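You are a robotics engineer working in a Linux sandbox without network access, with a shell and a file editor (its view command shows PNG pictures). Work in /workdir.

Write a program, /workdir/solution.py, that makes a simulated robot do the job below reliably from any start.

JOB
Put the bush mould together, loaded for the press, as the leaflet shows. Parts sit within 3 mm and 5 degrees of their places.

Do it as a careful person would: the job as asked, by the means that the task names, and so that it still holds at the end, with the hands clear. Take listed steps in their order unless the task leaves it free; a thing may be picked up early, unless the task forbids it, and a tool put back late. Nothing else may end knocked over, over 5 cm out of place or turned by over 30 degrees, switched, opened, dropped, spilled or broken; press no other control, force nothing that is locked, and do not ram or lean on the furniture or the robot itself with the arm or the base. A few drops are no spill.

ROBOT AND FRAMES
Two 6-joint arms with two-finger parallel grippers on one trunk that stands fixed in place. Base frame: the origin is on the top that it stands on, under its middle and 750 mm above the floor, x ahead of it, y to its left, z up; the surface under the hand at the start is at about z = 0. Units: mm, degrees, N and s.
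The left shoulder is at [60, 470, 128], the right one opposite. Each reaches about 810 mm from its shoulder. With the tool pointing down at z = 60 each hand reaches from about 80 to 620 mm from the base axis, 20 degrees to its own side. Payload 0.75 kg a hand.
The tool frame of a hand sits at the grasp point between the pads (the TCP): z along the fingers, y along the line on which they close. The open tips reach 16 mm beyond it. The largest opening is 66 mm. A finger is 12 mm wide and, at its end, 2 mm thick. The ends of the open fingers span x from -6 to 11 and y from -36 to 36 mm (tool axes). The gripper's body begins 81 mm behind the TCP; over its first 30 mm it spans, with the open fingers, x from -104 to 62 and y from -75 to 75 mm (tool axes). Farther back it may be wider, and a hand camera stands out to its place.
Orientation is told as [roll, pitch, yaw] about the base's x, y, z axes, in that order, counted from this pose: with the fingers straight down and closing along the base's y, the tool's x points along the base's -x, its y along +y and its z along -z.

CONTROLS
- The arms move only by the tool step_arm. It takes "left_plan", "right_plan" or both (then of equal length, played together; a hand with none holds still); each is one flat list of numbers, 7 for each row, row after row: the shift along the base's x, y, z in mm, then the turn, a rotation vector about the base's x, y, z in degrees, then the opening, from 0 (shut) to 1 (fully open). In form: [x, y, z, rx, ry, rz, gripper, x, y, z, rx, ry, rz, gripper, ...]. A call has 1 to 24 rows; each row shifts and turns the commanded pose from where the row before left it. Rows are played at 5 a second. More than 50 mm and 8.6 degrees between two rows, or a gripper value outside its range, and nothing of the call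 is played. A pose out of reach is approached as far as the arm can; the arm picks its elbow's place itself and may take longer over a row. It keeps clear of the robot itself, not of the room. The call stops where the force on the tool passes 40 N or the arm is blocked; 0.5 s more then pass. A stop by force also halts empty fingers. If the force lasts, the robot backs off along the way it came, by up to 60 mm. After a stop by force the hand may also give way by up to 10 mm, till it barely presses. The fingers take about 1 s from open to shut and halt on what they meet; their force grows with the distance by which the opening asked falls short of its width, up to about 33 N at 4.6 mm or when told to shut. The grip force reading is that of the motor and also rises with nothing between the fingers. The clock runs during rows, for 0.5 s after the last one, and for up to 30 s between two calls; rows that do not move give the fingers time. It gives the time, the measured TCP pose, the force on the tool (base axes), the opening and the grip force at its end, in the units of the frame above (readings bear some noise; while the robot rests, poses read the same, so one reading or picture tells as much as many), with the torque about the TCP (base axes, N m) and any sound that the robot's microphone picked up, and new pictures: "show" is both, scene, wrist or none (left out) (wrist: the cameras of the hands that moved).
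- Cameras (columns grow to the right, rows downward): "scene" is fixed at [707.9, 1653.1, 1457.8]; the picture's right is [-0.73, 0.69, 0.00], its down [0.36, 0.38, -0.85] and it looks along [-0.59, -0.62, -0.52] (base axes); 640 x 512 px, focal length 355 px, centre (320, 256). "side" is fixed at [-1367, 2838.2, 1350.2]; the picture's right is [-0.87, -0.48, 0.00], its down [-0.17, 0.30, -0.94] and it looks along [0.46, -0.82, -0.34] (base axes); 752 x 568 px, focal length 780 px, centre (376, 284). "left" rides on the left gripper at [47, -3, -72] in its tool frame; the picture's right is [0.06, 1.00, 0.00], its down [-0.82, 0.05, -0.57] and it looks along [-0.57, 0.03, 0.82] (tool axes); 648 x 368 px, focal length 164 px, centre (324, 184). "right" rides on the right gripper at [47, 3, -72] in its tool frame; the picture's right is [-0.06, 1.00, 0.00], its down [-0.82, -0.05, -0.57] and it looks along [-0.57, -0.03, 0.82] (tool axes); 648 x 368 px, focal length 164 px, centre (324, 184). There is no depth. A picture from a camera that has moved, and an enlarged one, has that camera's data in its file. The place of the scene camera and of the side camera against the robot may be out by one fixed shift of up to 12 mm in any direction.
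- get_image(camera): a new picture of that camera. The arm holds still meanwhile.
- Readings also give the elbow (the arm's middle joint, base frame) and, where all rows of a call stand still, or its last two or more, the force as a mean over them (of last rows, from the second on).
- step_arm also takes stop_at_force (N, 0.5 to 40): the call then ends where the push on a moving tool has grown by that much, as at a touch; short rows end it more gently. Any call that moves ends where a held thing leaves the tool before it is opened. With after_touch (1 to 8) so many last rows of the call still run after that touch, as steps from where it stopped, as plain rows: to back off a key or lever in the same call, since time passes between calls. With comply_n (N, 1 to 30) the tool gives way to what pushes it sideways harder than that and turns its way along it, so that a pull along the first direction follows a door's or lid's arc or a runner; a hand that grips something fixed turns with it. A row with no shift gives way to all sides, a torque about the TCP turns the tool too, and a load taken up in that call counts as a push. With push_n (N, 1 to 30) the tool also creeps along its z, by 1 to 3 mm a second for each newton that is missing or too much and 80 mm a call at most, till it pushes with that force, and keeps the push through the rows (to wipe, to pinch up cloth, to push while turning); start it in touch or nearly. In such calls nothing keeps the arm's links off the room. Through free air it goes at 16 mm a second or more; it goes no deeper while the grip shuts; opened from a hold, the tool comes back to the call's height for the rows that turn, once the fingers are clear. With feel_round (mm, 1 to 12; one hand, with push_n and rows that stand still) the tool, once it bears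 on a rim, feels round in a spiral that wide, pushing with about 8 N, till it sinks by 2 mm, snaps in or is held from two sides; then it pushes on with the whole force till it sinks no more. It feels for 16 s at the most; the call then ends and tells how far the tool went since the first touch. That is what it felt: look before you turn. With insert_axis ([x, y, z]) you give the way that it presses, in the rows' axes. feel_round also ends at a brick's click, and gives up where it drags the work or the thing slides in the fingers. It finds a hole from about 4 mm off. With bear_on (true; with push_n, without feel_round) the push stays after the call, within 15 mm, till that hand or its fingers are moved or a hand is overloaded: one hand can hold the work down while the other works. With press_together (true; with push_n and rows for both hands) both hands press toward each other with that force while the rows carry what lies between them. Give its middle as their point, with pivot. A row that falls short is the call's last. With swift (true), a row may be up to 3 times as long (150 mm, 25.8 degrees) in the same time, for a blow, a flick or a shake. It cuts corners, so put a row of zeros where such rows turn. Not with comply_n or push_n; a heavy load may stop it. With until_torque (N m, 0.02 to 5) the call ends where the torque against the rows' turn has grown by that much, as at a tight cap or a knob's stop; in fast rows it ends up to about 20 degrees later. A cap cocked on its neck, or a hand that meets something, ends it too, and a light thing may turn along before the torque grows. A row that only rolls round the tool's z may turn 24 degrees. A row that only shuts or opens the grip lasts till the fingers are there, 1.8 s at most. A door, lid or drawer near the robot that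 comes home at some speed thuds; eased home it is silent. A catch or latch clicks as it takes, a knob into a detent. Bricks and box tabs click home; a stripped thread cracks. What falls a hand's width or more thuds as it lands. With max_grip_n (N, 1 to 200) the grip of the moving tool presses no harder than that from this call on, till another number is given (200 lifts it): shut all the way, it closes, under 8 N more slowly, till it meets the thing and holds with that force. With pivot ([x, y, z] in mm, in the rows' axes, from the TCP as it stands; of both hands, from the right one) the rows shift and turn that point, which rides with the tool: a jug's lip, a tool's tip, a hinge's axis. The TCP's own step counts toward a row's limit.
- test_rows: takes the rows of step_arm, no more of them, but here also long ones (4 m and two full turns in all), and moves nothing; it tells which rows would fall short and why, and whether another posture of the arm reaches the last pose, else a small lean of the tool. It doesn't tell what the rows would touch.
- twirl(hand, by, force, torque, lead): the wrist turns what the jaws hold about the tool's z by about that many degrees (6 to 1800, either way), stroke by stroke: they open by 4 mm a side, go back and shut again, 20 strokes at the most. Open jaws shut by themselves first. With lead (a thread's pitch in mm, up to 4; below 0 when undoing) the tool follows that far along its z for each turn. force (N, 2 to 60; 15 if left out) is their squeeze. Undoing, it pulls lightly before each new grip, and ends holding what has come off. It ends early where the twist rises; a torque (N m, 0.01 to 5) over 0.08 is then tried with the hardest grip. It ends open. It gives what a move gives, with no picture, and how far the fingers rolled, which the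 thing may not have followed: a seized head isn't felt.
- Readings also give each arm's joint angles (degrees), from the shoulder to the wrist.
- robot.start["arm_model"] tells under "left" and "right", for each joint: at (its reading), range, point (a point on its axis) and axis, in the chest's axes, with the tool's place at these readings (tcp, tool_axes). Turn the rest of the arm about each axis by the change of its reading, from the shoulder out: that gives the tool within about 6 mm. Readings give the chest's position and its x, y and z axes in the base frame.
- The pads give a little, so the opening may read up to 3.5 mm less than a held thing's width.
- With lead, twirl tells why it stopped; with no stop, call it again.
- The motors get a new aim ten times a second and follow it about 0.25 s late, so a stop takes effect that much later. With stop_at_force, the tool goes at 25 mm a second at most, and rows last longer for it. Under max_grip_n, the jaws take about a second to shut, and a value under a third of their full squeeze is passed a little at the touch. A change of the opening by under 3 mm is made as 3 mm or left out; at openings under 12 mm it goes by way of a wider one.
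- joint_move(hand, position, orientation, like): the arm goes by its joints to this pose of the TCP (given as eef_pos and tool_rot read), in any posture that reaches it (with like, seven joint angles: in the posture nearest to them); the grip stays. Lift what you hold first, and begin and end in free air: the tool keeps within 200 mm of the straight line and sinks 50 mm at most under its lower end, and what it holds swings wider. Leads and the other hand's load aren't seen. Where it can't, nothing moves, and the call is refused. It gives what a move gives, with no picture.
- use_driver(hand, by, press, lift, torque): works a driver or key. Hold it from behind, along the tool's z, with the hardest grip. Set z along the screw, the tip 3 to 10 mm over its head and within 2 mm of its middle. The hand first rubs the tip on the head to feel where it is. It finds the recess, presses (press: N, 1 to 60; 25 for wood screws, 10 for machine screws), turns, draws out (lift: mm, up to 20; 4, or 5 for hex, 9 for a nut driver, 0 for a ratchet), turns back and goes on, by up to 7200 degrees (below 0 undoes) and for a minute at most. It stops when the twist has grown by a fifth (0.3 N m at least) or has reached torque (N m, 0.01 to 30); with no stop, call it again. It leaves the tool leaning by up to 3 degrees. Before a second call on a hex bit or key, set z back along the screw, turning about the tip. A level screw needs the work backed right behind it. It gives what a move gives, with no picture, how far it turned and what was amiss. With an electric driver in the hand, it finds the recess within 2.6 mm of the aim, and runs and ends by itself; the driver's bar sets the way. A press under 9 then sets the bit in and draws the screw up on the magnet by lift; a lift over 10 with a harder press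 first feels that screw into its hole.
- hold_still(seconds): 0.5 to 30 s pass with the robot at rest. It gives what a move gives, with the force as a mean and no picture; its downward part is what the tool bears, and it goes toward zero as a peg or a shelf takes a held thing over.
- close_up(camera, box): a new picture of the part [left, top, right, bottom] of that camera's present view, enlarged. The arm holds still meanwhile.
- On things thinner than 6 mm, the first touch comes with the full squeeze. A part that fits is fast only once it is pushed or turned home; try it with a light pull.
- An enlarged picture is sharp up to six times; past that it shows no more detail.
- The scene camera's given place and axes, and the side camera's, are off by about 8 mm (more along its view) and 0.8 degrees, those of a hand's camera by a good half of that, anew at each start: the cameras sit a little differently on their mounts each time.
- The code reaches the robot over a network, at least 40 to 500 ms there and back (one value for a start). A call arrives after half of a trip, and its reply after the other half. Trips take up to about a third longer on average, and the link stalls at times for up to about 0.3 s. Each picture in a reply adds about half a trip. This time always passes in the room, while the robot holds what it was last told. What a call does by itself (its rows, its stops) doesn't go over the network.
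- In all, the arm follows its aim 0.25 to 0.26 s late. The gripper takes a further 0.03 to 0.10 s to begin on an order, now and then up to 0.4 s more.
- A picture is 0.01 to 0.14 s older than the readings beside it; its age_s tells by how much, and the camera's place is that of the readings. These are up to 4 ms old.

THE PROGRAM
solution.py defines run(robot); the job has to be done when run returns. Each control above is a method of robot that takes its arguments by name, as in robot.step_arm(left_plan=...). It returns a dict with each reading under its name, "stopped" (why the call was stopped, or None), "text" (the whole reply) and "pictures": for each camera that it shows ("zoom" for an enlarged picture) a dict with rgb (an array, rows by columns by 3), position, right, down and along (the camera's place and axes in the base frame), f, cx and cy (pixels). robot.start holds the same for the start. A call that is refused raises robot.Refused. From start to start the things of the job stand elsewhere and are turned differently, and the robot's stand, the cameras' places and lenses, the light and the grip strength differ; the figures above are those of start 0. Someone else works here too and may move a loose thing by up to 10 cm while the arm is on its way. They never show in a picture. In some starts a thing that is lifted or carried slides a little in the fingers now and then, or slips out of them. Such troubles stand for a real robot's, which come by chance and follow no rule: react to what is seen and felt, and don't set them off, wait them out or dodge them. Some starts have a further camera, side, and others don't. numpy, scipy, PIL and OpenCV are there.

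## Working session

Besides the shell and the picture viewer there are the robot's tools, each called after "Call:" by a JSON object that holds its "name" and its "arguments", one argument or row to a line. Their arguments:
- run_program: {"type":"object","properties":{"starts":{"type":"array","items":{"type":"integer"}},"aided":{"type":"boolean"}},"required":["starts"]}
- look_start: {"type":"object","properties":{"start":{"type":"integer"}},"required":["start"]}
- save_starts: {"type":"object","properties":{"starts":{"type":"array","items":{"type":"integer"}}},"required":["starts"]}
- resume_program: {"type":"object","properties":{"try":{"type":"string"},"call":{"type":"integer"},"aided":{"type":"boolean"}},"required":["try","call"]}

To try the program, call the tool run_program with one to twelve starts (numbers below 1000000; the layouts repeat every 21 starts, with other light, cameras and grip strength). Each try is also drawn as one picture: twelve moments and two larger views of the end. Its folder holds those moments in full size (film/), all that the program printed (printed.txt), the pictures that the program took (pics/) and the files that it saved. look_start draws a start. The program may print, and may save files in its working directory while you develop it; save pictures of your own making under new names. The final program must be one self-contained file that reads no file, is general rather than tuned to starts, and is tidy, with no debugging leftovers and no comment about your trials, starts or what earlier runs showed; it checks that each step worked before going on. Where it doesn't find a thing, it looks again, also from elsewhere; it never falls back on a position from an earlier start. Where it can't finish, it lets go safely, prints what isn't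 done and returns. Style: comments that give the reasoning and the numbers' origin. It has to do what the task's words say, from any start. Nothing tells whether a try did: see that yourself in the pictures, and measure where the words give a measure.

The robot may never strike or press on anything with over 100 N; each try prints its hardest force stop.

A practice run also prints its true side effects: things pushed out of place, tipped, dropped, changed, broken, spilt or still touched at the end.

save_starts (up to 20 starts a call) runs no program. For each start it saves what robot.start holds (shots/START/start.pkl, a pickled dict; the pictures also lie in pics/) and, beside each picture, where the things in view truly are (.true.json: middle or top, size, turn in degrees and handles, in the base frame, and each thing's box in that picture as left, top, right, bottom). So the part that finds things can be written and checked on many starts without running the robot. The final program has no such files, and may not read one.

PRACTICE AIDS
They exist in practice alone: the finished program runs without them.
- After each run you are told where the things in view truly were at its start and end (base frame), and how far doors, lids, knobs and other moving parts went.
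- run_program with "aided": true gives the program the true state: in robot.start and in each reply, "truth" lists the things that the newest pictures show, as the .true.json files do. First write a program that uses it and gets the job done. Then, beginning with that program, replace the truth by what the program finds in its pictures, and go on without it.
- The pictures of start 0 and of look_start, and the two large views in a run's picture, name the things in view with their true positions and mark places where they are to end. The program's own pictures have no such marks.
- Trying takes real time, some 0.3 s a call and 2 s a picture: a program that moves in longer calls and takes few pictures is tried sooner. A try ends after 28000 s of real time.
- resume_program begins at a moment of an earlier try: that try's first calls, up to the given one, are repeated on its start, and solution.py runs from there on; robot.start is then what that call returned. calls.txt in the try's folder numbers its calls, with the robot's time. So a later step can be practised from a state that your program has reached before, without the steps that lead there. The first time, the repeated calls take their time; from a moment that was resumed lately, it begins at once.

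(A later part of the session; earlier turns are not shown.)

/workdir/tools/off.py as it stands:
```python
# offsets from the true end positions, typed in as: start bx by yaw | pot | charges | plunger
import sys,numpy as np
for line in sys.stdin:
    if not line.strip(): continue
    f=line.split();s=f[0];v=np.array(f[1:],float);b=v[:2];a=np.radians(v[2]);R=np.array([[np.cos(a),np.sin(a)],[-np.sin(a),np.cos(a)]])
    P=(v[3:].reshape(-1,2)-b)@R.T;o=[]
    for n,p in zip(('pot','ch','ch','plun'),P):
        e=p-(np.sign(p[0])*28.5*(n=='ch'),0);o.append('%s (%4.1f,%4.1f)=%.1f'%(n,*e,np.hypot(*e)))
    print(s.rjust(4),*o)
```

Call:
{"name": "run_program", "arguments": {
  "starts": [116,117,118,119,120,121,122,123,124,125,134,147]
}}

```text
start 116: the program ran to its end; ended at 3233 s after 1811 calls; force stops 1, the hardest at 40 N; side effects: none; picture: runs/036_start116/film.png
truly, at the start (base frame, mm): mould base middle [230.0, 26.0, 12.0], turned -97.0 degrees; guide pin middle [379.0, 126.0, 50.0], turned -86.0 degrees; guide pin middle [395.0, -82.0, 50.0], turned -86.0 degrees; core pin middle [155.0, 216.0, 20.0], turned 63.0 degrees; inner tube middle [143.0, 113.0, 12.0], turned -164.0 degrees; outer shell middle [273.0, 317.0, 12.0], turned 161.0 degrees; core pin middle [311.0, 13.0, 20.0], turned 118.0 degrees; inner tube middle [207.0, 182.0, 12.0], turned 165.0 degrees; outer shell middle [422.0, 383.0, 12.0], turned 50.0 degrees; core pin middle [541.0, -277.0, 20.0], turned 75.0 degrees; inner tube middle [401.0, 229.0, 12.0], turned 86.0 degrees; outer shell middle [323.0, 219.0, 12.0], turned 54.0 degrees; cavity plate middle [172.0, -283.0, 12.0], turned 162.0 degrees; pot plate middle [119.0, -48.0, 10.0], turned -90.0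 degrees; rubber charge middle [28.0, 139.0, 6.0], turned 118.0 degrees; rubber charge middle [3.0, 218.0, 6.0], turned -112.0 degrees
truly, at the end (base frame, mm): mould base middle [230.0, 26.0, 12.0], turned -97.0 degrees; guide pin middle [238.0, 110.0, 51.0], turned -108.0 degrees; guide pin middle [148.0, -37.0, 44.0], turned -64.0 degrees; core pin middle [225.0, -20.0, 27.0], turned 28.0 degrees; inner tube middle [235.0, 73.0, 36.0], turned -171.0 degrees; outer shell middle [273.0, 317.0, 12.0], turned 161.0 degrees; core pin middle [230.0, 26.0, 27.0], turned 114.0 degrees; inner tube middle [224.0, -20.0, 36.0], turned 127.0 degrees; outer shell middle [422.0, 383.0, 12.0], turned 50.0 degrees; core pin middle [235.0, 73.0, 27.0], turned -12.0 degrees; inner tube middle [230.0, 26.0, 36.0], turned 45.0 degrees; outer shell middle [323.0, 219.0, 12.0], turned 54.0 degrees; cavity plate middle [193.0, 36.0, 54.0], turned -121.0 degrees; pot plate middle [236.0, -374.0, 10.0], turned 91.0 degrees; rubber charge middle [28.0, 139.0, 6.0], turned 118.0 degrees; rubber charge middle [3.0, 218.0, 6.0], turned -112.0 degrees
The cavity plate came to rest 36 mm above its place; aiming again.
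Trying again: the right arm was stopped: stopped in row 9 (right hand): the held thing left the tool; the commanded pose is now the measured one.
Trying again: the fingers stand 0.0 mm apart, so they don't hold the cavity plate.
The cavity plate came to rest 23 mm above its place; aiming again.
The cavity plate came to rest 19 mm above its place; aiming again.
The cavity plate came to rest 20 mm above its place; aiming again.
The cavity plate came to rest 20 mm above its place; aiming again.
The cavity plate came to rest 19 mm above its place; aiming again.
Trying again: the cavity plate doesn't go in.
The cavity plate came to rest 68 mm above its place; aiming again.
The cavity plate came to rest 70 mm above its place; aiming again.
The cavity plate came to rest 68 mm above its place; aiming again.
The cavity plate came to rest 21 mm above its place; aiming again.
The cavity plate came to rest 66 mm above its place; aiming again.
Trying again: the cavity plate doesn't go in.
The cavity plate came to rest 59 mm above its place; aiming again.
Trying again: the left arm was stopped: stopped in row 10 (left hand): the force on the tool passed its limit at 40 N (the readings are from after the stop); the commanded pose is now the measured one.
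The cavity plate came to rest 45 mm above its place; aiming again.
Trying again: the mould isn't where it was.
The cavity plate came to rest 37 mm above its place; aiming again.
Trying again: the mould isn't where it was.
The cavity plate came to rest 46 mm above its place; aiming again.
Trying again: the mould isn't where it was.
The cavity plate came to rest 41 mm above its place; aiming again.
Trying again: the mould isn't where it was.
Trying again: the mould isn't where it was.
The cavity plate came to rest 38 mm above its place; aiming again.
Trying again: the mould isn't where it was.
The cavity plate came to rest 37 mm above its place; aiming again.
The cavity plate came to rest 38 mm above its place; aiming again.
Trying again: the mould isn't where it was.
Trying again: the cavity plate isn't where it was.
The cavity plate came to rest 39 mm above its place; aiming again.
The cavity plate came to rest 38 mm above its place; aiming again.
Stopping, as the mould isn't where it was. Not in the mould: cavity plate, outer shell, outer shell, outer shell, pot plate, rubber charge, rubber charge, plunger plate.

start 117: the program ran to its end; ended at 1181 s after 626 calls; force stops 0; side effects: none; picture: runs/036_start117/film.png
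truly, at the start (base frame, mm): mould base middle [290.0, 20.0, 12.0], turned -90.0 degrees; guide pin middle [449.0, 129.0, 50.0], turned -91.0 degrees; guide pin middle [444.0, -79.0, 50.0], turned -91.0 degrees; core pin middle [504.0, -219.0, 20.0], turned 152.0 degrees; inner tube middle [148.0, 129.0, 12.0], turned 174.0 degrees; outer shell middle [169.0, 24.0, 12.0], turned 49.0 degrees; core pin middle [50.0, 182.0, 20.0], turned 77.0 degrees; inner tube middle [379.0, 30.0, 12.0], turned 86.0 degrees; outer shell middle [350.0, 194.0, 12.0], turned -15.0 degrees; core pin middle [68.0, -158.0, 20.0], turned -89.0 degrees; inner tube middle [208.0, 223.0, 12.0], turned -130.0 degrees; outer shell middle [247.0, 330.0, 12.0], turned 73.0 degrees; cavity plate middle [236.0, -230.0, 12.0], turned 93.0 degrees; pot plate middle [325.0, -263.0, 10.0], turned -84.0 degrees; rubber charge middle [360.0, 276.0, 6.0], turned 172.0 degrees; rubber charge middle [511.0, 328.0, 6.0], turned 150.0 degrees
truly, at the end (base frame, mm): mould base middle [290.0, 20.0, 12.0], turned -90.0 degrees; guide pin middle [290.0, -66.0, 51.0], turned -114.0 degrees; guide pin middle [290.0, 105.0, 51.0], turned -84.0 degrees; core pin middle [290.0, 67.0, 27.0], turned 168.0 degrees; inner tube middle [290.0, 20.0, 36.0], turned -168.0 degrees; outer shell middle [290.0, -28.0, 36.0], turned 67.0 degrees; inner tube middle [290.0, 67.0, 36.0], turned 47.0 degrees; outer shell middle [290.0, 19.0, 36.0], turned -28.0 degrees; inner tube middle [290.0, -27.0, 36.0], turned -161.0 degrees; outer shell middle [289.0, 67.0, 36.0], turned 23.0 degrees; cavity plate middle [290.0, 20.0, 36.0], turned 90.0 degrees; pot plate middle [290.0, 19.0, 58.0], turned -90.0 degrees; rubber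 charge middle [291.0, -9.0, 58.0], turned 90.0 degrees; rubber charge middle [290.0, 49.0, 58.0], turned 90.0 degrees; plunger plate middle [289.0, 19.0, 75.0], turned -90.0 degrees; set button middle [235.0, 407.0, 6.0], turned -40.0 degrees
Trying again: the left arm was stopped: stopped in row 7 (left hand): the held thing left the tool; the commanded pose is now the measured one.
Trying again: the fingers stand 0.0 mm apart, so they don't hold the inner tube.
Trying again: the right arm was stopped: stopped in row 8 (right hand): the held thing left the tool; the commanded pose is now the measured one.
Trying again: the fingers stand 0.0 mm apart, so they don't hold the outer shell.
The mould is together and loaded.

start 118: the program ran to its end; ended at 987 s after 531 calls; force stops 0; side effects: none; picture: runs/036_start118/film.png
truly, at the start (base frame, mm): mould base middle [250.0, 16.0, 12.0], turned -93.0 degrees; guide pin middle [365.0, 124.0, 50.0], turned -90.0 degrees; guide pin middle [365.0, -84.0, 50.0], turned -90.0 degrees; core pin middle [289.0, -127.0, 20.0], turned -14.0 degrees; outer shell middle [95.0, -57.0, 12.0], turned -35.0 degrees; core pin middle [169.0, 16.0, 20.0], turned 134.0 degrees; inner tube middle [369.0, 176.0, 12.0], turned -98.0 degrees; outer shell middle [110.0, 321.0, 12.0], turned 152.0 degrees; core pin middle [419.0, 27.0, 20.0], turned 174.0 degrees; inner tube middle [303.0, 334.0, 12.0], turned -56.0 degrees; outer shell middle [378.0, 352.0, 12.0], turned 26.0 degrees; cavity plate middle [65.0, -241.0, 12.0], turned 155.0 degrees; pot plate middle [260.0, -276.0, 10.0], turned -80.0 degrees; rubber charge middle [289.0, 277.0, 6.0], turned -36.0 degrees; rubber charge middle [85.0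, 189.0, 6.0], turned -44.0 degrees; plunger plate middle [440.0, -326.0, 11.0], turned 170.0 degrees
truly, at the end (base frame, mm): mould base middle [250.0, 16.0, 12.0], turned -93.0 degrees; guide pin middle [254.0, 101.0, 51.0], turned -108.0 degrees; guide pin middle [245.0, -71.0, 51.0], turned -86.0 degrees; core pin middle [253.0, 63.0, 27.0], turned 9.0 degrees; outer shell middle [251.0, 16.0, 36.0], turned -37.0 degrees; core pin middle [250.0, 16.0, 27.0], turned 147.0 degrees; inner tube middle [251.0, 16.0, 36.0], turned -71.0 degrees; core pin middle [248.0, -31.0, 27.0], turned 123.0 degrees; inner tube middle [247.0, -31.0, 36.0], turned -118.0 degrees; outer shell middle [248.0, -32.0, 36.0], turned -55.0 degrees; cavity plate middle [250.0, 15.0, 36.0], turned 87.0 degrees; pot plate middle [250.0, 15.0, 58.0], turned -93.0 degrees; rubber charge middle [248.0, -13.0, 58.0], turned -93.0 degrees; rubber charge middle [252.0, 45.0, 58.0], turned -93.0 degrees; plunger plate middle [250.0, 15.0, 75.0], turned -93.0 degrees; set button middle [251.0, 407.0, 6.0], turned -80.0 degrees
The mould is together and loaded.

start 119: the program ran to its end; ended at 1013 s after 595 calls; force stops 0; side effects: none; picture: runs/036_start119/film.png
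truly, at the start (base frame, mm): mould base middle [240.0, 20.0, 12.0], turned -90.0 degrees; guide pin middle [365.0, 124.0, 50.0], turned -90.0 degrees; guide pin middle [365.0, -84.0, 50.0], turned -90.0 degrees; core pin middle [107.0, -9.0, 20.0], turned 73.0 degrees; inner tube middle [421.0, 38.0, 12.0], turned -56.0 degrees; outer shell middle [209.0, 335.0, 12.0], turned 154.0 degrees; core pin middle [312.0, 95.0, 20.0], turned -136.0 degrees; inner tube middle [424.0, 137.0, 12.0], turned 84.0 degrees; outer shell middle [404.0, 342.0, 12.0], turned -168.0 degrees; core pin middle [100.0, -122.0, 20.0], turned -149.0 degrees; inner tube middle [148.0, 148.0, 12.0], turned -162.0 degrees; outer shell middle [205.0, 255.0, 12.0], turned 159.0 degrees; cavity plate middle [193.0, -230.0, 12.0], turned -88.0 degrees; pot plate middle [296.0, -226.0, 10.0], turned -83.0 degrees; rubber charge middle [97.0, 295.0, 6.0], turned -156.0 degrees; rubber charge middle [283.0, 252.0, 6.0], turned 24.0 degrees
truly, at the end (base frame, mm): mould base middle [240.0, 20.0, 12.0], turned -90.0 degrees; guide pin middle [240.0, 105.0, 51.0], turned -101.0 degrees; guide pin middle [240.0, -67.0, 51.0], turned -79.0 degrees; inner tube middle [240.0, 67.0, 36.0], turned 33.0 degrees; outer shell middle [240.0, -28.0, 36.0], turned 107.0 degrees; core pin middle [240.0, 20.0, 27.0], turned -150.0 degrees; inner tube middle [240.0, 20.0, 36.0], turned 178.0 degrees; outer shell middle [240.0, 66.0, 36.0], turned 134.0 degrees; inner tube middle [240.0, -27.0, 36.0], turned -173.0 degrees; outer shell middle [240.0, 20.0, 36.0], turned 137.0 degrees; cavity plate middle [240.0, 20.0, 36.0], turned -90.0 degrees; pot plate middle [239.0, 19.0, 58.0], turned -90.0 degrees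; rubber charge middle [239.0, 48.0, 58.0], turned 90.0 degrees; rubber charge middle [240.0, -9.0, 58.0], turned -90.0 degrees; plunger plate middle [239.0, 18.0, 75.0], turned -90.0 degrees; set button middle [251.0, 407.0, 6.0], turned -80.0 degrees
The guide pin came to rest 15 mm above its place; aiming again.
Trying again: the cavity plate isn't where it was.
The mould is together and loaded.

start 120: the program ran to its end; ended at 917 s after 530 calls; force stops 0; side effects: none; picture: runs/036_start120/film.png
truly, at the start (base frame, mm): mould base middle [249.0, 9.0, 12.0], turned -86.0 degrees; guide pin middle [365.0, 124.0, 50.0], turned -90.0 degrees; guide pin middle [365.0, -84.0, 50.0], turned -90.0 degrees; core pin middle [331.0, 41.0, 20.0], turned 37.0 degrees; inner tube middle [287.0, 187.0, 12.0], turned -94.0 degrees; outer shell middle [226.0, 237.0, 12.0], turned -107.0 degrees; core pin middle [454.0, -304.0, 20.0], turned 125.0 degrees; inner tube middle [346.0, 257.0, 12.0], turned 110.0 degrees; outer shell middle [230.0, 329.0, 12.0], turned -43.0 degrees; core pin middle [429.0, -70.0, 20.0], turned -102.0 degrees; inner tube middle [239.0, 154.0, 12.0], turned -92.0 degrees; outer shell middle [124.0, 236.0, 12.0], turned 59.0 degrees; cavity plate middle [63.0, -217.0, 12.0], turned -86.0 degrees; pot plate middle [228.0, -241.0, 10.0], turned -113.0 degrees; rubber charge middle [95.0, 25.0, 6.0], turned 38.0 degrees; rubber charge middle [130.0, 95.0, 6.0], turned 40.0 degrees
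truly, at the end (base frame, mm): mould base middle [249.0, 9.0, 12.0], turned -86.0 degrees; guide pin middle [244.0, 95.0, 51.0], turned -98.0 degrees; guide pin middle [255.0, -77.0, 51.0], turned -76.0 degrees; core pin middle [253.0, -38.0, 27.0], turned 11.0 degrees; inner tube middle [250.0, 9.0, 36.0], turned -102.0 degrees; outer shell middle [252.0, -37.0, 36.0], turned -145.0 degrees; core pin middle [249.0, 9.0, 27.0], turned 173.0 degrees; inner tube middle [252.0, -38.0, 36.0], turned 62.0 degrees; outer shell middle [247.0, 56.0, 36.0], turned -91.0 degrees; inner tube middle [247.0, 56.0, 36.0], turned -102.0 degrees; outer shell middle [249.0, 10.0, 36.0], turned 53.0 degrees; cavity plate middle [249.0, 10.0, 36.0], turned -86.0 degrees; pot plate middle [249.0, 9.0, 58.0], turned -87.0 degrees; rubber charge middle [251.0, -20.0, 58.0], turned 94.0 degrees; plunger plate middle [249.0, 9.0, 75.0], turned -86.0 degrees; set button middle [251.0, 407.0, 6.0], turned -80.0 degrees
The mould is together and loaded.

start 121: the program ran to its end; ended at 962 s after 532 calls; force stops 0; side effects: none; picture: runs/036_start121/film.png
truly, at the start (base frame, mm): mould base middle [305.0, -27.0, 12.0], turned -84.0 degrees; guide pin middle [415.0, 74.0, 50.0], turned -90.0 degrees; guide pin middle [415.0, -134.0, 50.0], turned -90.0 degrees; core pin middle [106.0, -45.0, 20.0], turned 160.0 degrees; inner tube middle [37.0, 71.0, 12.0], turned 42.0 degrees; outer shell middle [256.0, 170.0, 12.0], turned 106.0 degrees; core pin middle [363.0, -170.0, 20.0], turned 0.0 degrees; inner tube middle [219.0, -32.0, 12.0], turned -142.0 degrees; outer shell middle [174.0, 26.0, 12.0], turned 145.0 degrees; core pin middle [322.0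, 148.0, 20.0], turned -74.0 degrees; inner tube middle [482.0, 316.0, 12.0], turned -179.0 degrees; outer shell middle [313.0, 269.0, 12.0], turned 78.0 degrees; cavity plate middle [99.0, -223.0, 12.0], turned 3.0 degrees; pot plate middle [296.0, -309.0, 10.0], turned -102.0 degrees; rubber charge middle [434.0, 234.0, 6.0], turned -102.0 degrees; rubber charge middle [153.0, 322.0, 6.0], turned -89.0 degrees
truly, at the end (base frame, mm): mould base middle [305.0, -27.0, 12.0], turned -84.0 degrees; guide pin middle [297.0, 59.0, 51.0], turned -114.0 degrees; guide pin middle [314.0, -113.0, 51.0], turned -73.0 degrees; core pin middle [300.0, 19.0, 27.0], turned 152.0 degrees; inner tube middle [300.0, 19.0, 36.0], turned -63.0 degrees; outer shell middle [301.0, 20.0, 36.0], turned 91.0 degrees; core pin middle [305.0, -27.0, 27.0], turned 24.0 degrees; inner tube middle [310.0, -74.0, 36.0], turned -135.0 degrees; outer shell middle [311.0, -73.0, 36.0], turned 165.0 degrees; core pin middle [310.0, -74.0, 27.0], turned -97.0 degrees; inner tube middle [305.0, -27.0, 36.0], turned 127.0 degrees; outer shell middle [306.0, -27.0, 36.0], turned 56.0 degrees; cavity plate middle [306.0, -27.0, 36.0], turned 96.0 degrees; pot plate middle [306.0, -27.0, 58.0], turned -84.0 degrees; rubber charge middle [308.0, -55.0, 58.0], turned -84.0 degrees; rubber charge middle [302.0, 1.0, 58.0], turned -84.0 degrees
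The mould is together and loaded.

start 122: the program ran to its end; ended at 928 s after 495 calls; force stops 0; side effects: none; picture: runs/036_start122/film.png
truly, at the start (base frame, mm): mould base middle [272.0, -2.0, 12.0], turned -93.0 degrees; guide pin middle [425.0, 82.0, 50.0], turned -89.0 degrees; guide pin middle [429.0, -126.0, 50.0], turned -89.0 degrees; core pin middle [211.0, -141.0, 20.0], turned -35.0 degrees; inner tube middle [302.0, 295.0, 12.0], turned 56.0 degrees; outer shell middle [144.0, 219.0, 12.0], turned 142.0 degrees; core pin middle [476.0, 24.0, 20.0], turned 98.0 degrees; inner tube middle [466.0, 291.0, 12.0], turned 53.0 degrees; outer shell middle [381.0, 339.0, 12.0], turned 105.0 degrees; core pin middle [366.0, 15.0, 20.0], turned -23.0 degrees; inner tube middle [321.0, 201.0, 12.0], turned -83.0 degrees; outer shell middle [107.0, 314.0, 12.0], turned -65.0 degrees; cavity plate middle [92.0, -208.0, 12.0], turned -88.0 degrees; pot plate middle [328.0, -308.0, 10.0], turned -79.0 degrees; rubber charge middle [161.0, 96.0, 6.0], turned 128.0 degrees; rubber charge middle [418.0, 163.0, 6.0], turned 138.0 degrees
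truly, at the end (base frame, mm): mould base middle [272.0, -2.0, 12.0], turned -93.0 degrees; guide pin middle [277.0, 83.0, 51.0], turned -105.0 degrees; guide pin middle [266.0, -89.0, 51.0], turned -63.0 degrees; core pin middle [272.0, -2.0, 27.0], turned -38.0 degrees; inner tube middle [269.0, -49.0, 36.0], turned -8.0 degrees; outer shell middle [272.0, -3.0, 36.0], turned 157.0 degrees; core pin middle [275.0, 45.0, 27.0], turned -128.0 degrees; inner tube middle [275.0, 45.0, 36.0], turned -24.0 degrees; outer shell middle [269.0, -50.0, 36.0], turned 42.0 degrees; core pin middle [269.0, -49.0, 27.0], turned -70.0 degrees; inner tube middle [272.0, -2.0, 36.0], turned -99.0 degrees; outer shell middle [275.0, 44.0, 36.0], turned -50.0 degrees; cavity plate middle [272.0, -3.0, 36.0], turned -93.0 degrees; pot plate middle [271.0, -3.0, 58.0], turned -93.0 degrees; rubber charge middle [272.0, 26.0, 58.0], turned 87.0 degrees; rubber charge middle [270.0, -30.0, 58.0], turned 86.0 degrees
The mould is together and loaded.

start 123: the program ran to its end; ended at 920 s after 523 calls; force stops 0; side effects: none; picture: runs/036_start123/film.png
truly, at the start (base frame, mm): mould base middle [310.0, -5.0, 12.0], turned -88.0 degrees; guide pin middle [406.0, 77.0, 50.0], turned -80.0 degrees; guide pin middle [441.0, -128.0, 50.0], turned -80.0 degrees; core pin middle [428.0, 256.0, 20.0], turned -6.0 degrees; inner tube middle [280.0, 242.0, 12.0], turned 132.0 degrees; outer shell middle [197.0, -104.0, 12.0], turned -167.0 degrees; core pin middle [478.0, 161.0, 20.0], turned -158.0 degrees; inner tube middle [317.0, 138.0, 12.0], turned -72.0 degrees; outer shell middle [370.0, 146.0, 12.0], turned -105.0 degrees; core pin middle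 [231.0, 61.0, 20.0], turned -146.0 degrees; inner tube middle [376.0, 288.0, 12.0], turned -146.0 degrees; outer shell middle [208.0, 217.0, 12.0], turned 12.0 degrees; cavity plate middle [140.0, -288.0, 12.0], turned -157.0 degrees; pot plate middle [319.0, -282.0, 10.0], turned -103.0 degrees; rubber charge middle [154.0, -2.0, 6.0], turned 156.0 degrees; rubber charge middle [135.0, 109.0, 6.0], turned 16.0 degrees
truly, at the end (base frame, mm): mould base middle [310.0, -5.0, 12.0], turned -88.0 degrees; guide pin middle [308.0, 81.0, 51.0], turned -97.0 degrees; guide pin middle [313.0, -91.0, 51.0], turned -65.0 degrees; core pin middle [310.0, -5.0, 27.0], turned -25.0 degrees; inner tube middle [310.0, -5.0, 36.0], turned 116.0 degrees; outer shell middle [312.0, -53.0, 36.0], turned -147.0 degrees; core pin middle [309.0, 42.0, 27.0], turned 173.0 degrees; inner tube middle [309.0, 42.0, 36.0], turned 104.0 degrees; outer shell middle [309.0, 41.0, 36.0], turned -103.0 degrees; core pin middle [312.0, -52.0, 27.0], turned 57.0 degrees; inner tube middle [312.0, -52.0, 36.0], turned 157.0 degrees; outer shell middle [310.0, -6.0, 36.0], turned 47.0 degrees; cavity plate middle [310.0, -6.0, 36.0], turned -88.0 degrees; pot plate middle [310.0, -6.0, 58.0], turned -88.0 degrees; rubber charge middle [312.0, -35.0, 58.0], turned -88.0 degrees; rubber charge middle [309.0, 24.0, 58.0], turned 92.0 degrees
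The mould is together and loaded.

start 124: the program ran to its end; ended at 1125 s after 567 calls; force stops 0; side effects: none; picture: runs/036_start124/film.png
truly, at the start (base frame, mm): mould base middle [271.0, -75.0, 12.0], turned -86.0 degrees; guide pin middle [365.0, 24.0, 50.0], turned -90.0 degrees; guide pin middle [365.0, -184.0, 50.0], turned -90.0 degrees; core pin middle [190.0, 247.0, 20.0], turned -93.0 degrees; inner tube middle [132.0, 143.0, 12.0], turned -2.0 degrees; outer shell middle [13.0, 193.0, 12.0], turned 166.0 degrees; core pin middle [128.0, 36.0, 20.0], turned -65.0 degrees; inner tube middle [168.0, -54.0, 12.0], turned 158.0 degrees; outer shell middle [387.0, 275.0, 12.0], turned -14.0 degrees; core pin middle [417.0, -194.0, 20.0], turned 148.0 degrees; inner tube middle [177.0, 128.0, 12.0], turned 85.0 degrees; outer shell middle [97.0, 90.0, 12.0], turned 150.0 degrees; cavity plate middle [44.0, -221.0, 12.0], turned -118.0 degrees; pot plate middle [272.0, -372.0, 10.0], turned -92.0 degrees; rubber charge middle [353.0, 100.0, 6.0], turned -130.0 degrees; rubber charge middle [486.0, 163.0, 6.0], turned -179.0 degrees
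truly, at the end (base frame, mm): mould base middle [271.0, -75.0, 12.0], turned -86.0 degrees; guide pin middle [264.0, 11.0, 51.0], turned -110.0 degrees; guide pin middle [277.0, -161.0, 51.0], turned -96.0 degrees; core pin middle [267.0, -28.0, 27.0], turned -120.0 degrees; inner tube middle [271.0, -75.0, 36.0], turned 3.0 degrees; outer shell middle [271.0, -75.0, 36.0], turned -166.0 degrees; inner tube middle [274.0, -121.0, 36.0], turned 174.0 degrees; inner tube middle [267.0, -28.0, 36.0], turned 77.0 degrees; outer shell middle [274.0, -122.0, 36.0], turned 161.0 degrees; cavity plate middle [271.0, -75.0, 36.0], turned -86.0 degrees; pot plate middle [270.0, -75.0, 58.0], turned -86.0 degrees; rubber charge middle [273.0, -102.0, 58.0], turned -85.0 degrees; rubber charge middle [269.0, -46.0, 58.0], turned 95.0 degrees; plunger plate middle [270.0, -76.0, 75.0], turned -86.0 degrees; set button middle [251.0, 371.0, 6.0], turned -105.0 degrees; set button middle [185.0, 371.0, 6.0], turned -65.0 degrees
Trying again: the fingers stand 0.0 mm apart, so they don't hold the outer shell.
The mould is together and loaded.

start 125: the program ran to its end; ended at 1052 s after 616 calls; force stops 0; side effects: none; picture: runs/036_start125/film.png
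truly, at the start (base frame, mm): mould base middle [310.0, -57.0, 12.0], turned -90.0 degrees; guide pin middle [415.0, 74.0, 50.0], turned -90.0 degrees; guide pin middle [415.0, -134.0, 50.0], turned -90.0 degrees; core pin middle [299.0, 103.0, 20.0], turned -149.0 degrees; inner tube middle [411.0, 176.0, 12.0], turned -157.0 degrees; outer shell middle [193.0, -126.0, 12.0], turned -41.0 degrees; core pin middle [342.0, 123.0, 20.0], turned -57.0 degrees; inner tube middle [94.0, 212.0, 12.0], turned 40.0 degrees; outer shell middle [245.0, 184.0, 12.0], turned -14.0 degrees; core pin middle [437.0, -194.0, 20.0], turned 142.0 degrees; inner tube middle [412.0, 234.0, 12.0], turned -90.0 degrees; outer shell middle [302.0, 257.0, 12.0], turned -179.0 degrees; cavity plate middle [154.0, -278.0, 12.0], turned 2.0 degrees; pot plate middle [355.0, -304.0, 10.0], turned -86.0 degrees; rubber charge middle [157.0, -26.0, 6.0], turned 145.0 degrees; rubber charge middle [397.0, 345.0, 6.0], turned -106.0 degrees
truly, at the end (base frame, mm): mould base middle [310.0, -57.0, 12.0], turned -90.0 degrees; guide pin middle [308.0, 28.0, 51.0], turned -104.0 degrees; guide pin middle [310.0, -144.0, 51.0], turned -85.0 degrees; core pin middle [309.0, -10.0, 27.0], turned -29.0 degrees; inner tube middle [310.0, -104.0, 36.0], turned 145.0 degrees; outer shell middle [310.0, -104.0, 36.0], turned -12.0 degrees; core pin middle [310.0, -104.0, 27.0], turned -72.0 degrees; inner tube middle [309.0, -9.0, 36.0], turned 39.0 degrees; outer shell middle [309.0, -57.0, 36.0], turned -21.0 degrees; inner tube middle [309.0, -57.0, 36.0], turned -120.0 degrees; outer shell middle [309.0, -10.0, 36.0], turned 135.0 degrees; cavity plate middle [309.0, -57.0, 36.0], turned 90.0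 degrees; pot plate middle [309.0, -58.0, 58.0], turned 90.0 degrees; rubber charge middle [309.0, -87.0, 58.0], turned 91.0 degrees; rubber charge middle [308.0, -28.0, 58.0], turned -89.0 degrees; plunger plate middle [308.0, -59.0, 75.0], turned 91.0 degrees
Trying again: the right arm was stopped: stopped in row 5 (right hand): the held thing left the tool; the commanded pose is now the measured one.
Trying again: the fingers stand 0.0 mm apart, so they don't hold the pot plate.
Trying again: a pose is out of the left arm's reach.
The mould is together and loaded.

start 134: the program ran to its end; ended at 968 s after 530 calls; force stops 0; side effects: none; picture: runs/036_start134/film.png
truly, at the start (base frame, mm): mould base middle [297.0, -31.0, 12.0], turned -90.0 degrees; guide pin middle [451.0, 74.0, 50.0], turned -96.0 degrees; guide pin middle [429.0, -133.0, 50.0], turned -96.0 degrees; core pin middle [377.0, -129.0, 20.0], turned 142.0 degrees; inner tube middle [221.0, 106.0, 12.0], turned -82.0 degrees; outer shell middle [443.0, 147.0, 12.0], turned -70.0 degrees; core pin middle [192.0, -21.0, 20.0], turned -118.0 degrees; inner tube middle [105.0, 168.0, 12.0], turned 46.0 degrees; outer shell middle [372.0, 177.0, 12.0], turned 4.0 degrees; core pin middle [112.0, -41.0, 20.0], turned 146.0 degrees; inner tube middle [191.0, 286.0, 12.0], turned -14.0 degrees; outer shell middle [125.0, 340.0, 12.0], turned -68.0 degrees; cavity plate middle [119.0, -243.0, 12.0], turned -11.0 degrees; pot plate middle [294.0, -304.0, 10.0], turned -91.0 degrees; rubber charge middle [542.0, 269.0, 6.0], turned 98.0 degrees; rubber charge middle [146.0, 37.0, 6.0], turned -64.0 degrees
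truly, at the end (base frame, mm): mould base middle [297.0, -31.0, 12.0], turned -90.0 degrees; guide pin middle [296.0, 56.0, 51.0], turned -122.0 degrees; guide pin middle [298.0, -116.0, 51.0], turned -78.0 degrees; core pin middle [297.0, -77.0, 27.0], turned -169.0 degrees; inner tube middle [297.0, -30.0, 36.0], turned -80.0 degrees; outer shell middle [298.0, -77.0, 36.0], turned -118.0 degrees; core pin middle [297.0, -30.0, 27.0], turned -130.0 degrees; outer shell middle [297.0, -29.0, 36.0], turned -20.0 degrees; core pin middle [297.0, 17.0, 27.0], turned 126.0 degrees; inner tube middle [297.0, 17.0, 36.0], turned -46.0 degrees; outer shell middle [297.0, 17.0, 36.0], turned 97.0 degrees; cavity plate middle [297.0, -30.0, 36.0], turned 90.0 degrees; pot plate middle [297.0, -30.0, 58.0], turned -90.0 degrees; rubber charge middle [297.0, -1.0, 58.0], turned 91.0 degrees; rubber charge middle [297.0, -59.0, 58.0], turned -90.0 degrees; plunger plate middle [297.0, -30.0, 75.0], turned -90.0 degrees
The mould is together and loaded.

start 147: the program ran to its end; ended at 1172 s after 608 calls; force stops 0; side effects: none; picture: runs/036_start147/film.png
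truly, at the start (base frame, mm): mould base middle [268.0, -50.0, 12.0], turned -80.0 degrees; guide pin middle [410.0, 88.0, 50.0], turned -94.0 degrees; guide pin middle [396.0, -119.0, 50.0], turned -94.0 degrees; core pin middle [470.0, -133.0, 20.0], turned -92.0 degrees; inner tube middle [340.0, 299.0, 12.0], turned -71.0 degrees; outer shell middle [485.0, 271.0, 12.0], turned -179.0 degrees; core pin middle [460.0, -8.0, 20.0], turned 69.0 degrees; inner tube middle [297.0, 267.0, 12.0], turned -11.0 degrees; outer shell middle [276.0, 205.0, 12.0], turned 104.0 degrees; core pin middle [139.0, -224.0, 20.0], turned 111.0 degrees; inner tube middle [245.0, 309.0, 12.0], turned 106.0 degrees; outer shell middle [151.0, 333.0, 12.0], turned 77.0 degrees; cavity plate middle [136.0, -80.0, 12.0], turned -77.0 degrees; pot plate middle [337.0, -285.0, 10.0], turned -90.0 degrees; rubber charge middle [354.0, 251.0, 6.0], turned 177.0 degrees; rubber charge middle [366.0, 162.0, 6.0], turned -98.0 degrees
truly, at the end (base frame, mm): mould base middle [268.0, -50.0, 12.0], turned -80.0 degrees; guide pin middle [253.0, 35.0, 51.0], turned -114.0 degrees; guide pin middle [283.0, -135.0, 51.0], turned -91.0 degrees; inner tube middle [268.0, -50.0, 36.0], turned -77.0 degrees; outer shell middle [268.0, -51.0, 36.0], turned 143.0 degrees; core pin middle [259.0, -3.0, 27.0], turned 108.0 degrees; inner tube middle [259.0, -3.0, 36.0], turned -2.0 degrees; outer shell middle [276.0, -97.0, 36.0], turned 82.0 degrees; inner tube middle [276.0, -96.0, 36.0], turned -133.0 degrees; outer shell middle [259.0, -4.0, 36.0], turned 54.0 degrees; cavity plate middle [268.0, -50.0, 36.0], turned -80.0 degrees; pot plate middle [268.0, -50.0, 58.0], turned -80.0 degrees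; rubber charge middle [273.0, -77.0, 58.0], turned 100.0 degrees; rubber charge middle [263.0, -22.0, 58.0], turned -80.0 degrees; plunger plate middle [268.0, -50.0, 75.0], turned 100.0 degrees; set button middle [235.0, 357.0, 6.0], turned -40.0 degrees
Trying again: the inner tube isn't where it was.
Trying again: the left arm was stopped: stopped in row 7 (left hand): the held thing left the tool; the commanded pose is now the measured one.
Trying again: the fingers stand 0.0 mm apart, so they don't hold the inner tube.
The mould is together and loaded.
```

```bash
cd /workdir; python3 tools/off.py <<'E'
117 290 20 -90 290 19 291 -9 290 49 289 19
118 250 16 -93 250 15 248 -13 252 45 250 15
119 240 20 -90 239 19 239 48 240 -9 239 18
120 249 9 -86 249 9 251 -20 251 -20 249 9
121 305 -27 -84 306 -27 308 -55 302 1
122 272 -2 -93 271 -3 272 26 270 -30
123 310 -5 -88 310 -6 312 -35 309 24
124 271 -75 -86 270 -75 273 -102 269 -46 270 -76
125 310 -57 -90 309 -58 309 -87 308 -28 308 -59
134 297 -31 -90 297 -30 297 -1 297 -59 297 -30
147 268 -50 -80 268 -50 273 -77 263 -22 268 -50
E
ls runs/036_start116 runs/036_start116/film; ls runs/036_start116/pics | wc -l; head -5 runs/036_start116/calls.txt
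```

```text
 117 pot ( 1.0,-0.0)=1.0 ch ( 0.5, 1.0)=1.1 ch (-0.5, 0.0)=0.5 plun ( 1.0,-1.0)=1.4
 118 pot ( 1.0, 0.1)=1.0 ch ( 0.6,-0.5)=0.7 ch (-0.6, 0.5)=0.7 plun ( 1.0, 0.1)=1.0
 119 pot ( 1.0,-1.0)=1.4 ch ( 0.5,-1.0)=1.1 ch ( 0.5,-0.0)=0.5 plun ( 2.0,-1.0)=2.2
 120 pot ( 0.0, 0.0)=0.0 ch ( 0.6,-0.0)=0.6 ch ( 0.6,-0.0)=0.6 plun ( 0.0, 0.0)=0.0
 121 pot ( 0.1, 1.0)=1.0 ch (-0.3, 0.1)=0.3 ch ( 0.3,-0.1)=0.3
 122 pot ( 1.1,-0.9)=1.4 ch ( 0.5,-1.5)=1.6 ch (-0.4,-0.5)=0.7
 123 pot ( 1.0,-0.0)=1.0 ch ( 1.6, 1.0)=1.8 ch (-0.5, 0.0)=0.5
 124 pot (-0.1,-1.0)=1.0 ch (-1.4, 0.1)=1.4 ch (-0.6, 0.0)=0.6 plun ( 0.9,-1.1)=1.4
 125 pot ( 1.0,-1.0)=1.4 ch ( 1.5,-1.0)=1.8 ch (-0.5,-2.0)=2.1 plun ( 2.0,-2.0)=2.8
 134 pot (-1.0, 0.0)=1.0 ch (-1.5, 0.0)=1.5 ch (-0.5,-0.0)=0.5 plun (-1.0, 0.0)=1.0
 147 pot ( 0.0, 0.0)=0.0 ch (-1.0, 0.2)=1.1 ch ( 0.1,-0.1)=0.1 plun ( 0.0, 0.0)=0.0
runs/036_start116:
calls.txt
film
film.png
pics
printed.txt
solution.py

runs/036_start116/film:
00_0s.png
01_60s.png
02_166s.png
03_261s.png
04_405s.png
05_664s.png
06_1046s.png
07_1289s.png
08_1621s.png
09_2046s.png
10_2792s.png
11_3233s.png
1334
1 0.8 s joint_move
2 4.2 s step_arm
3 5.0 s joint_move
4 8.0 s step_arm
5 11.6 s step_arm
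```

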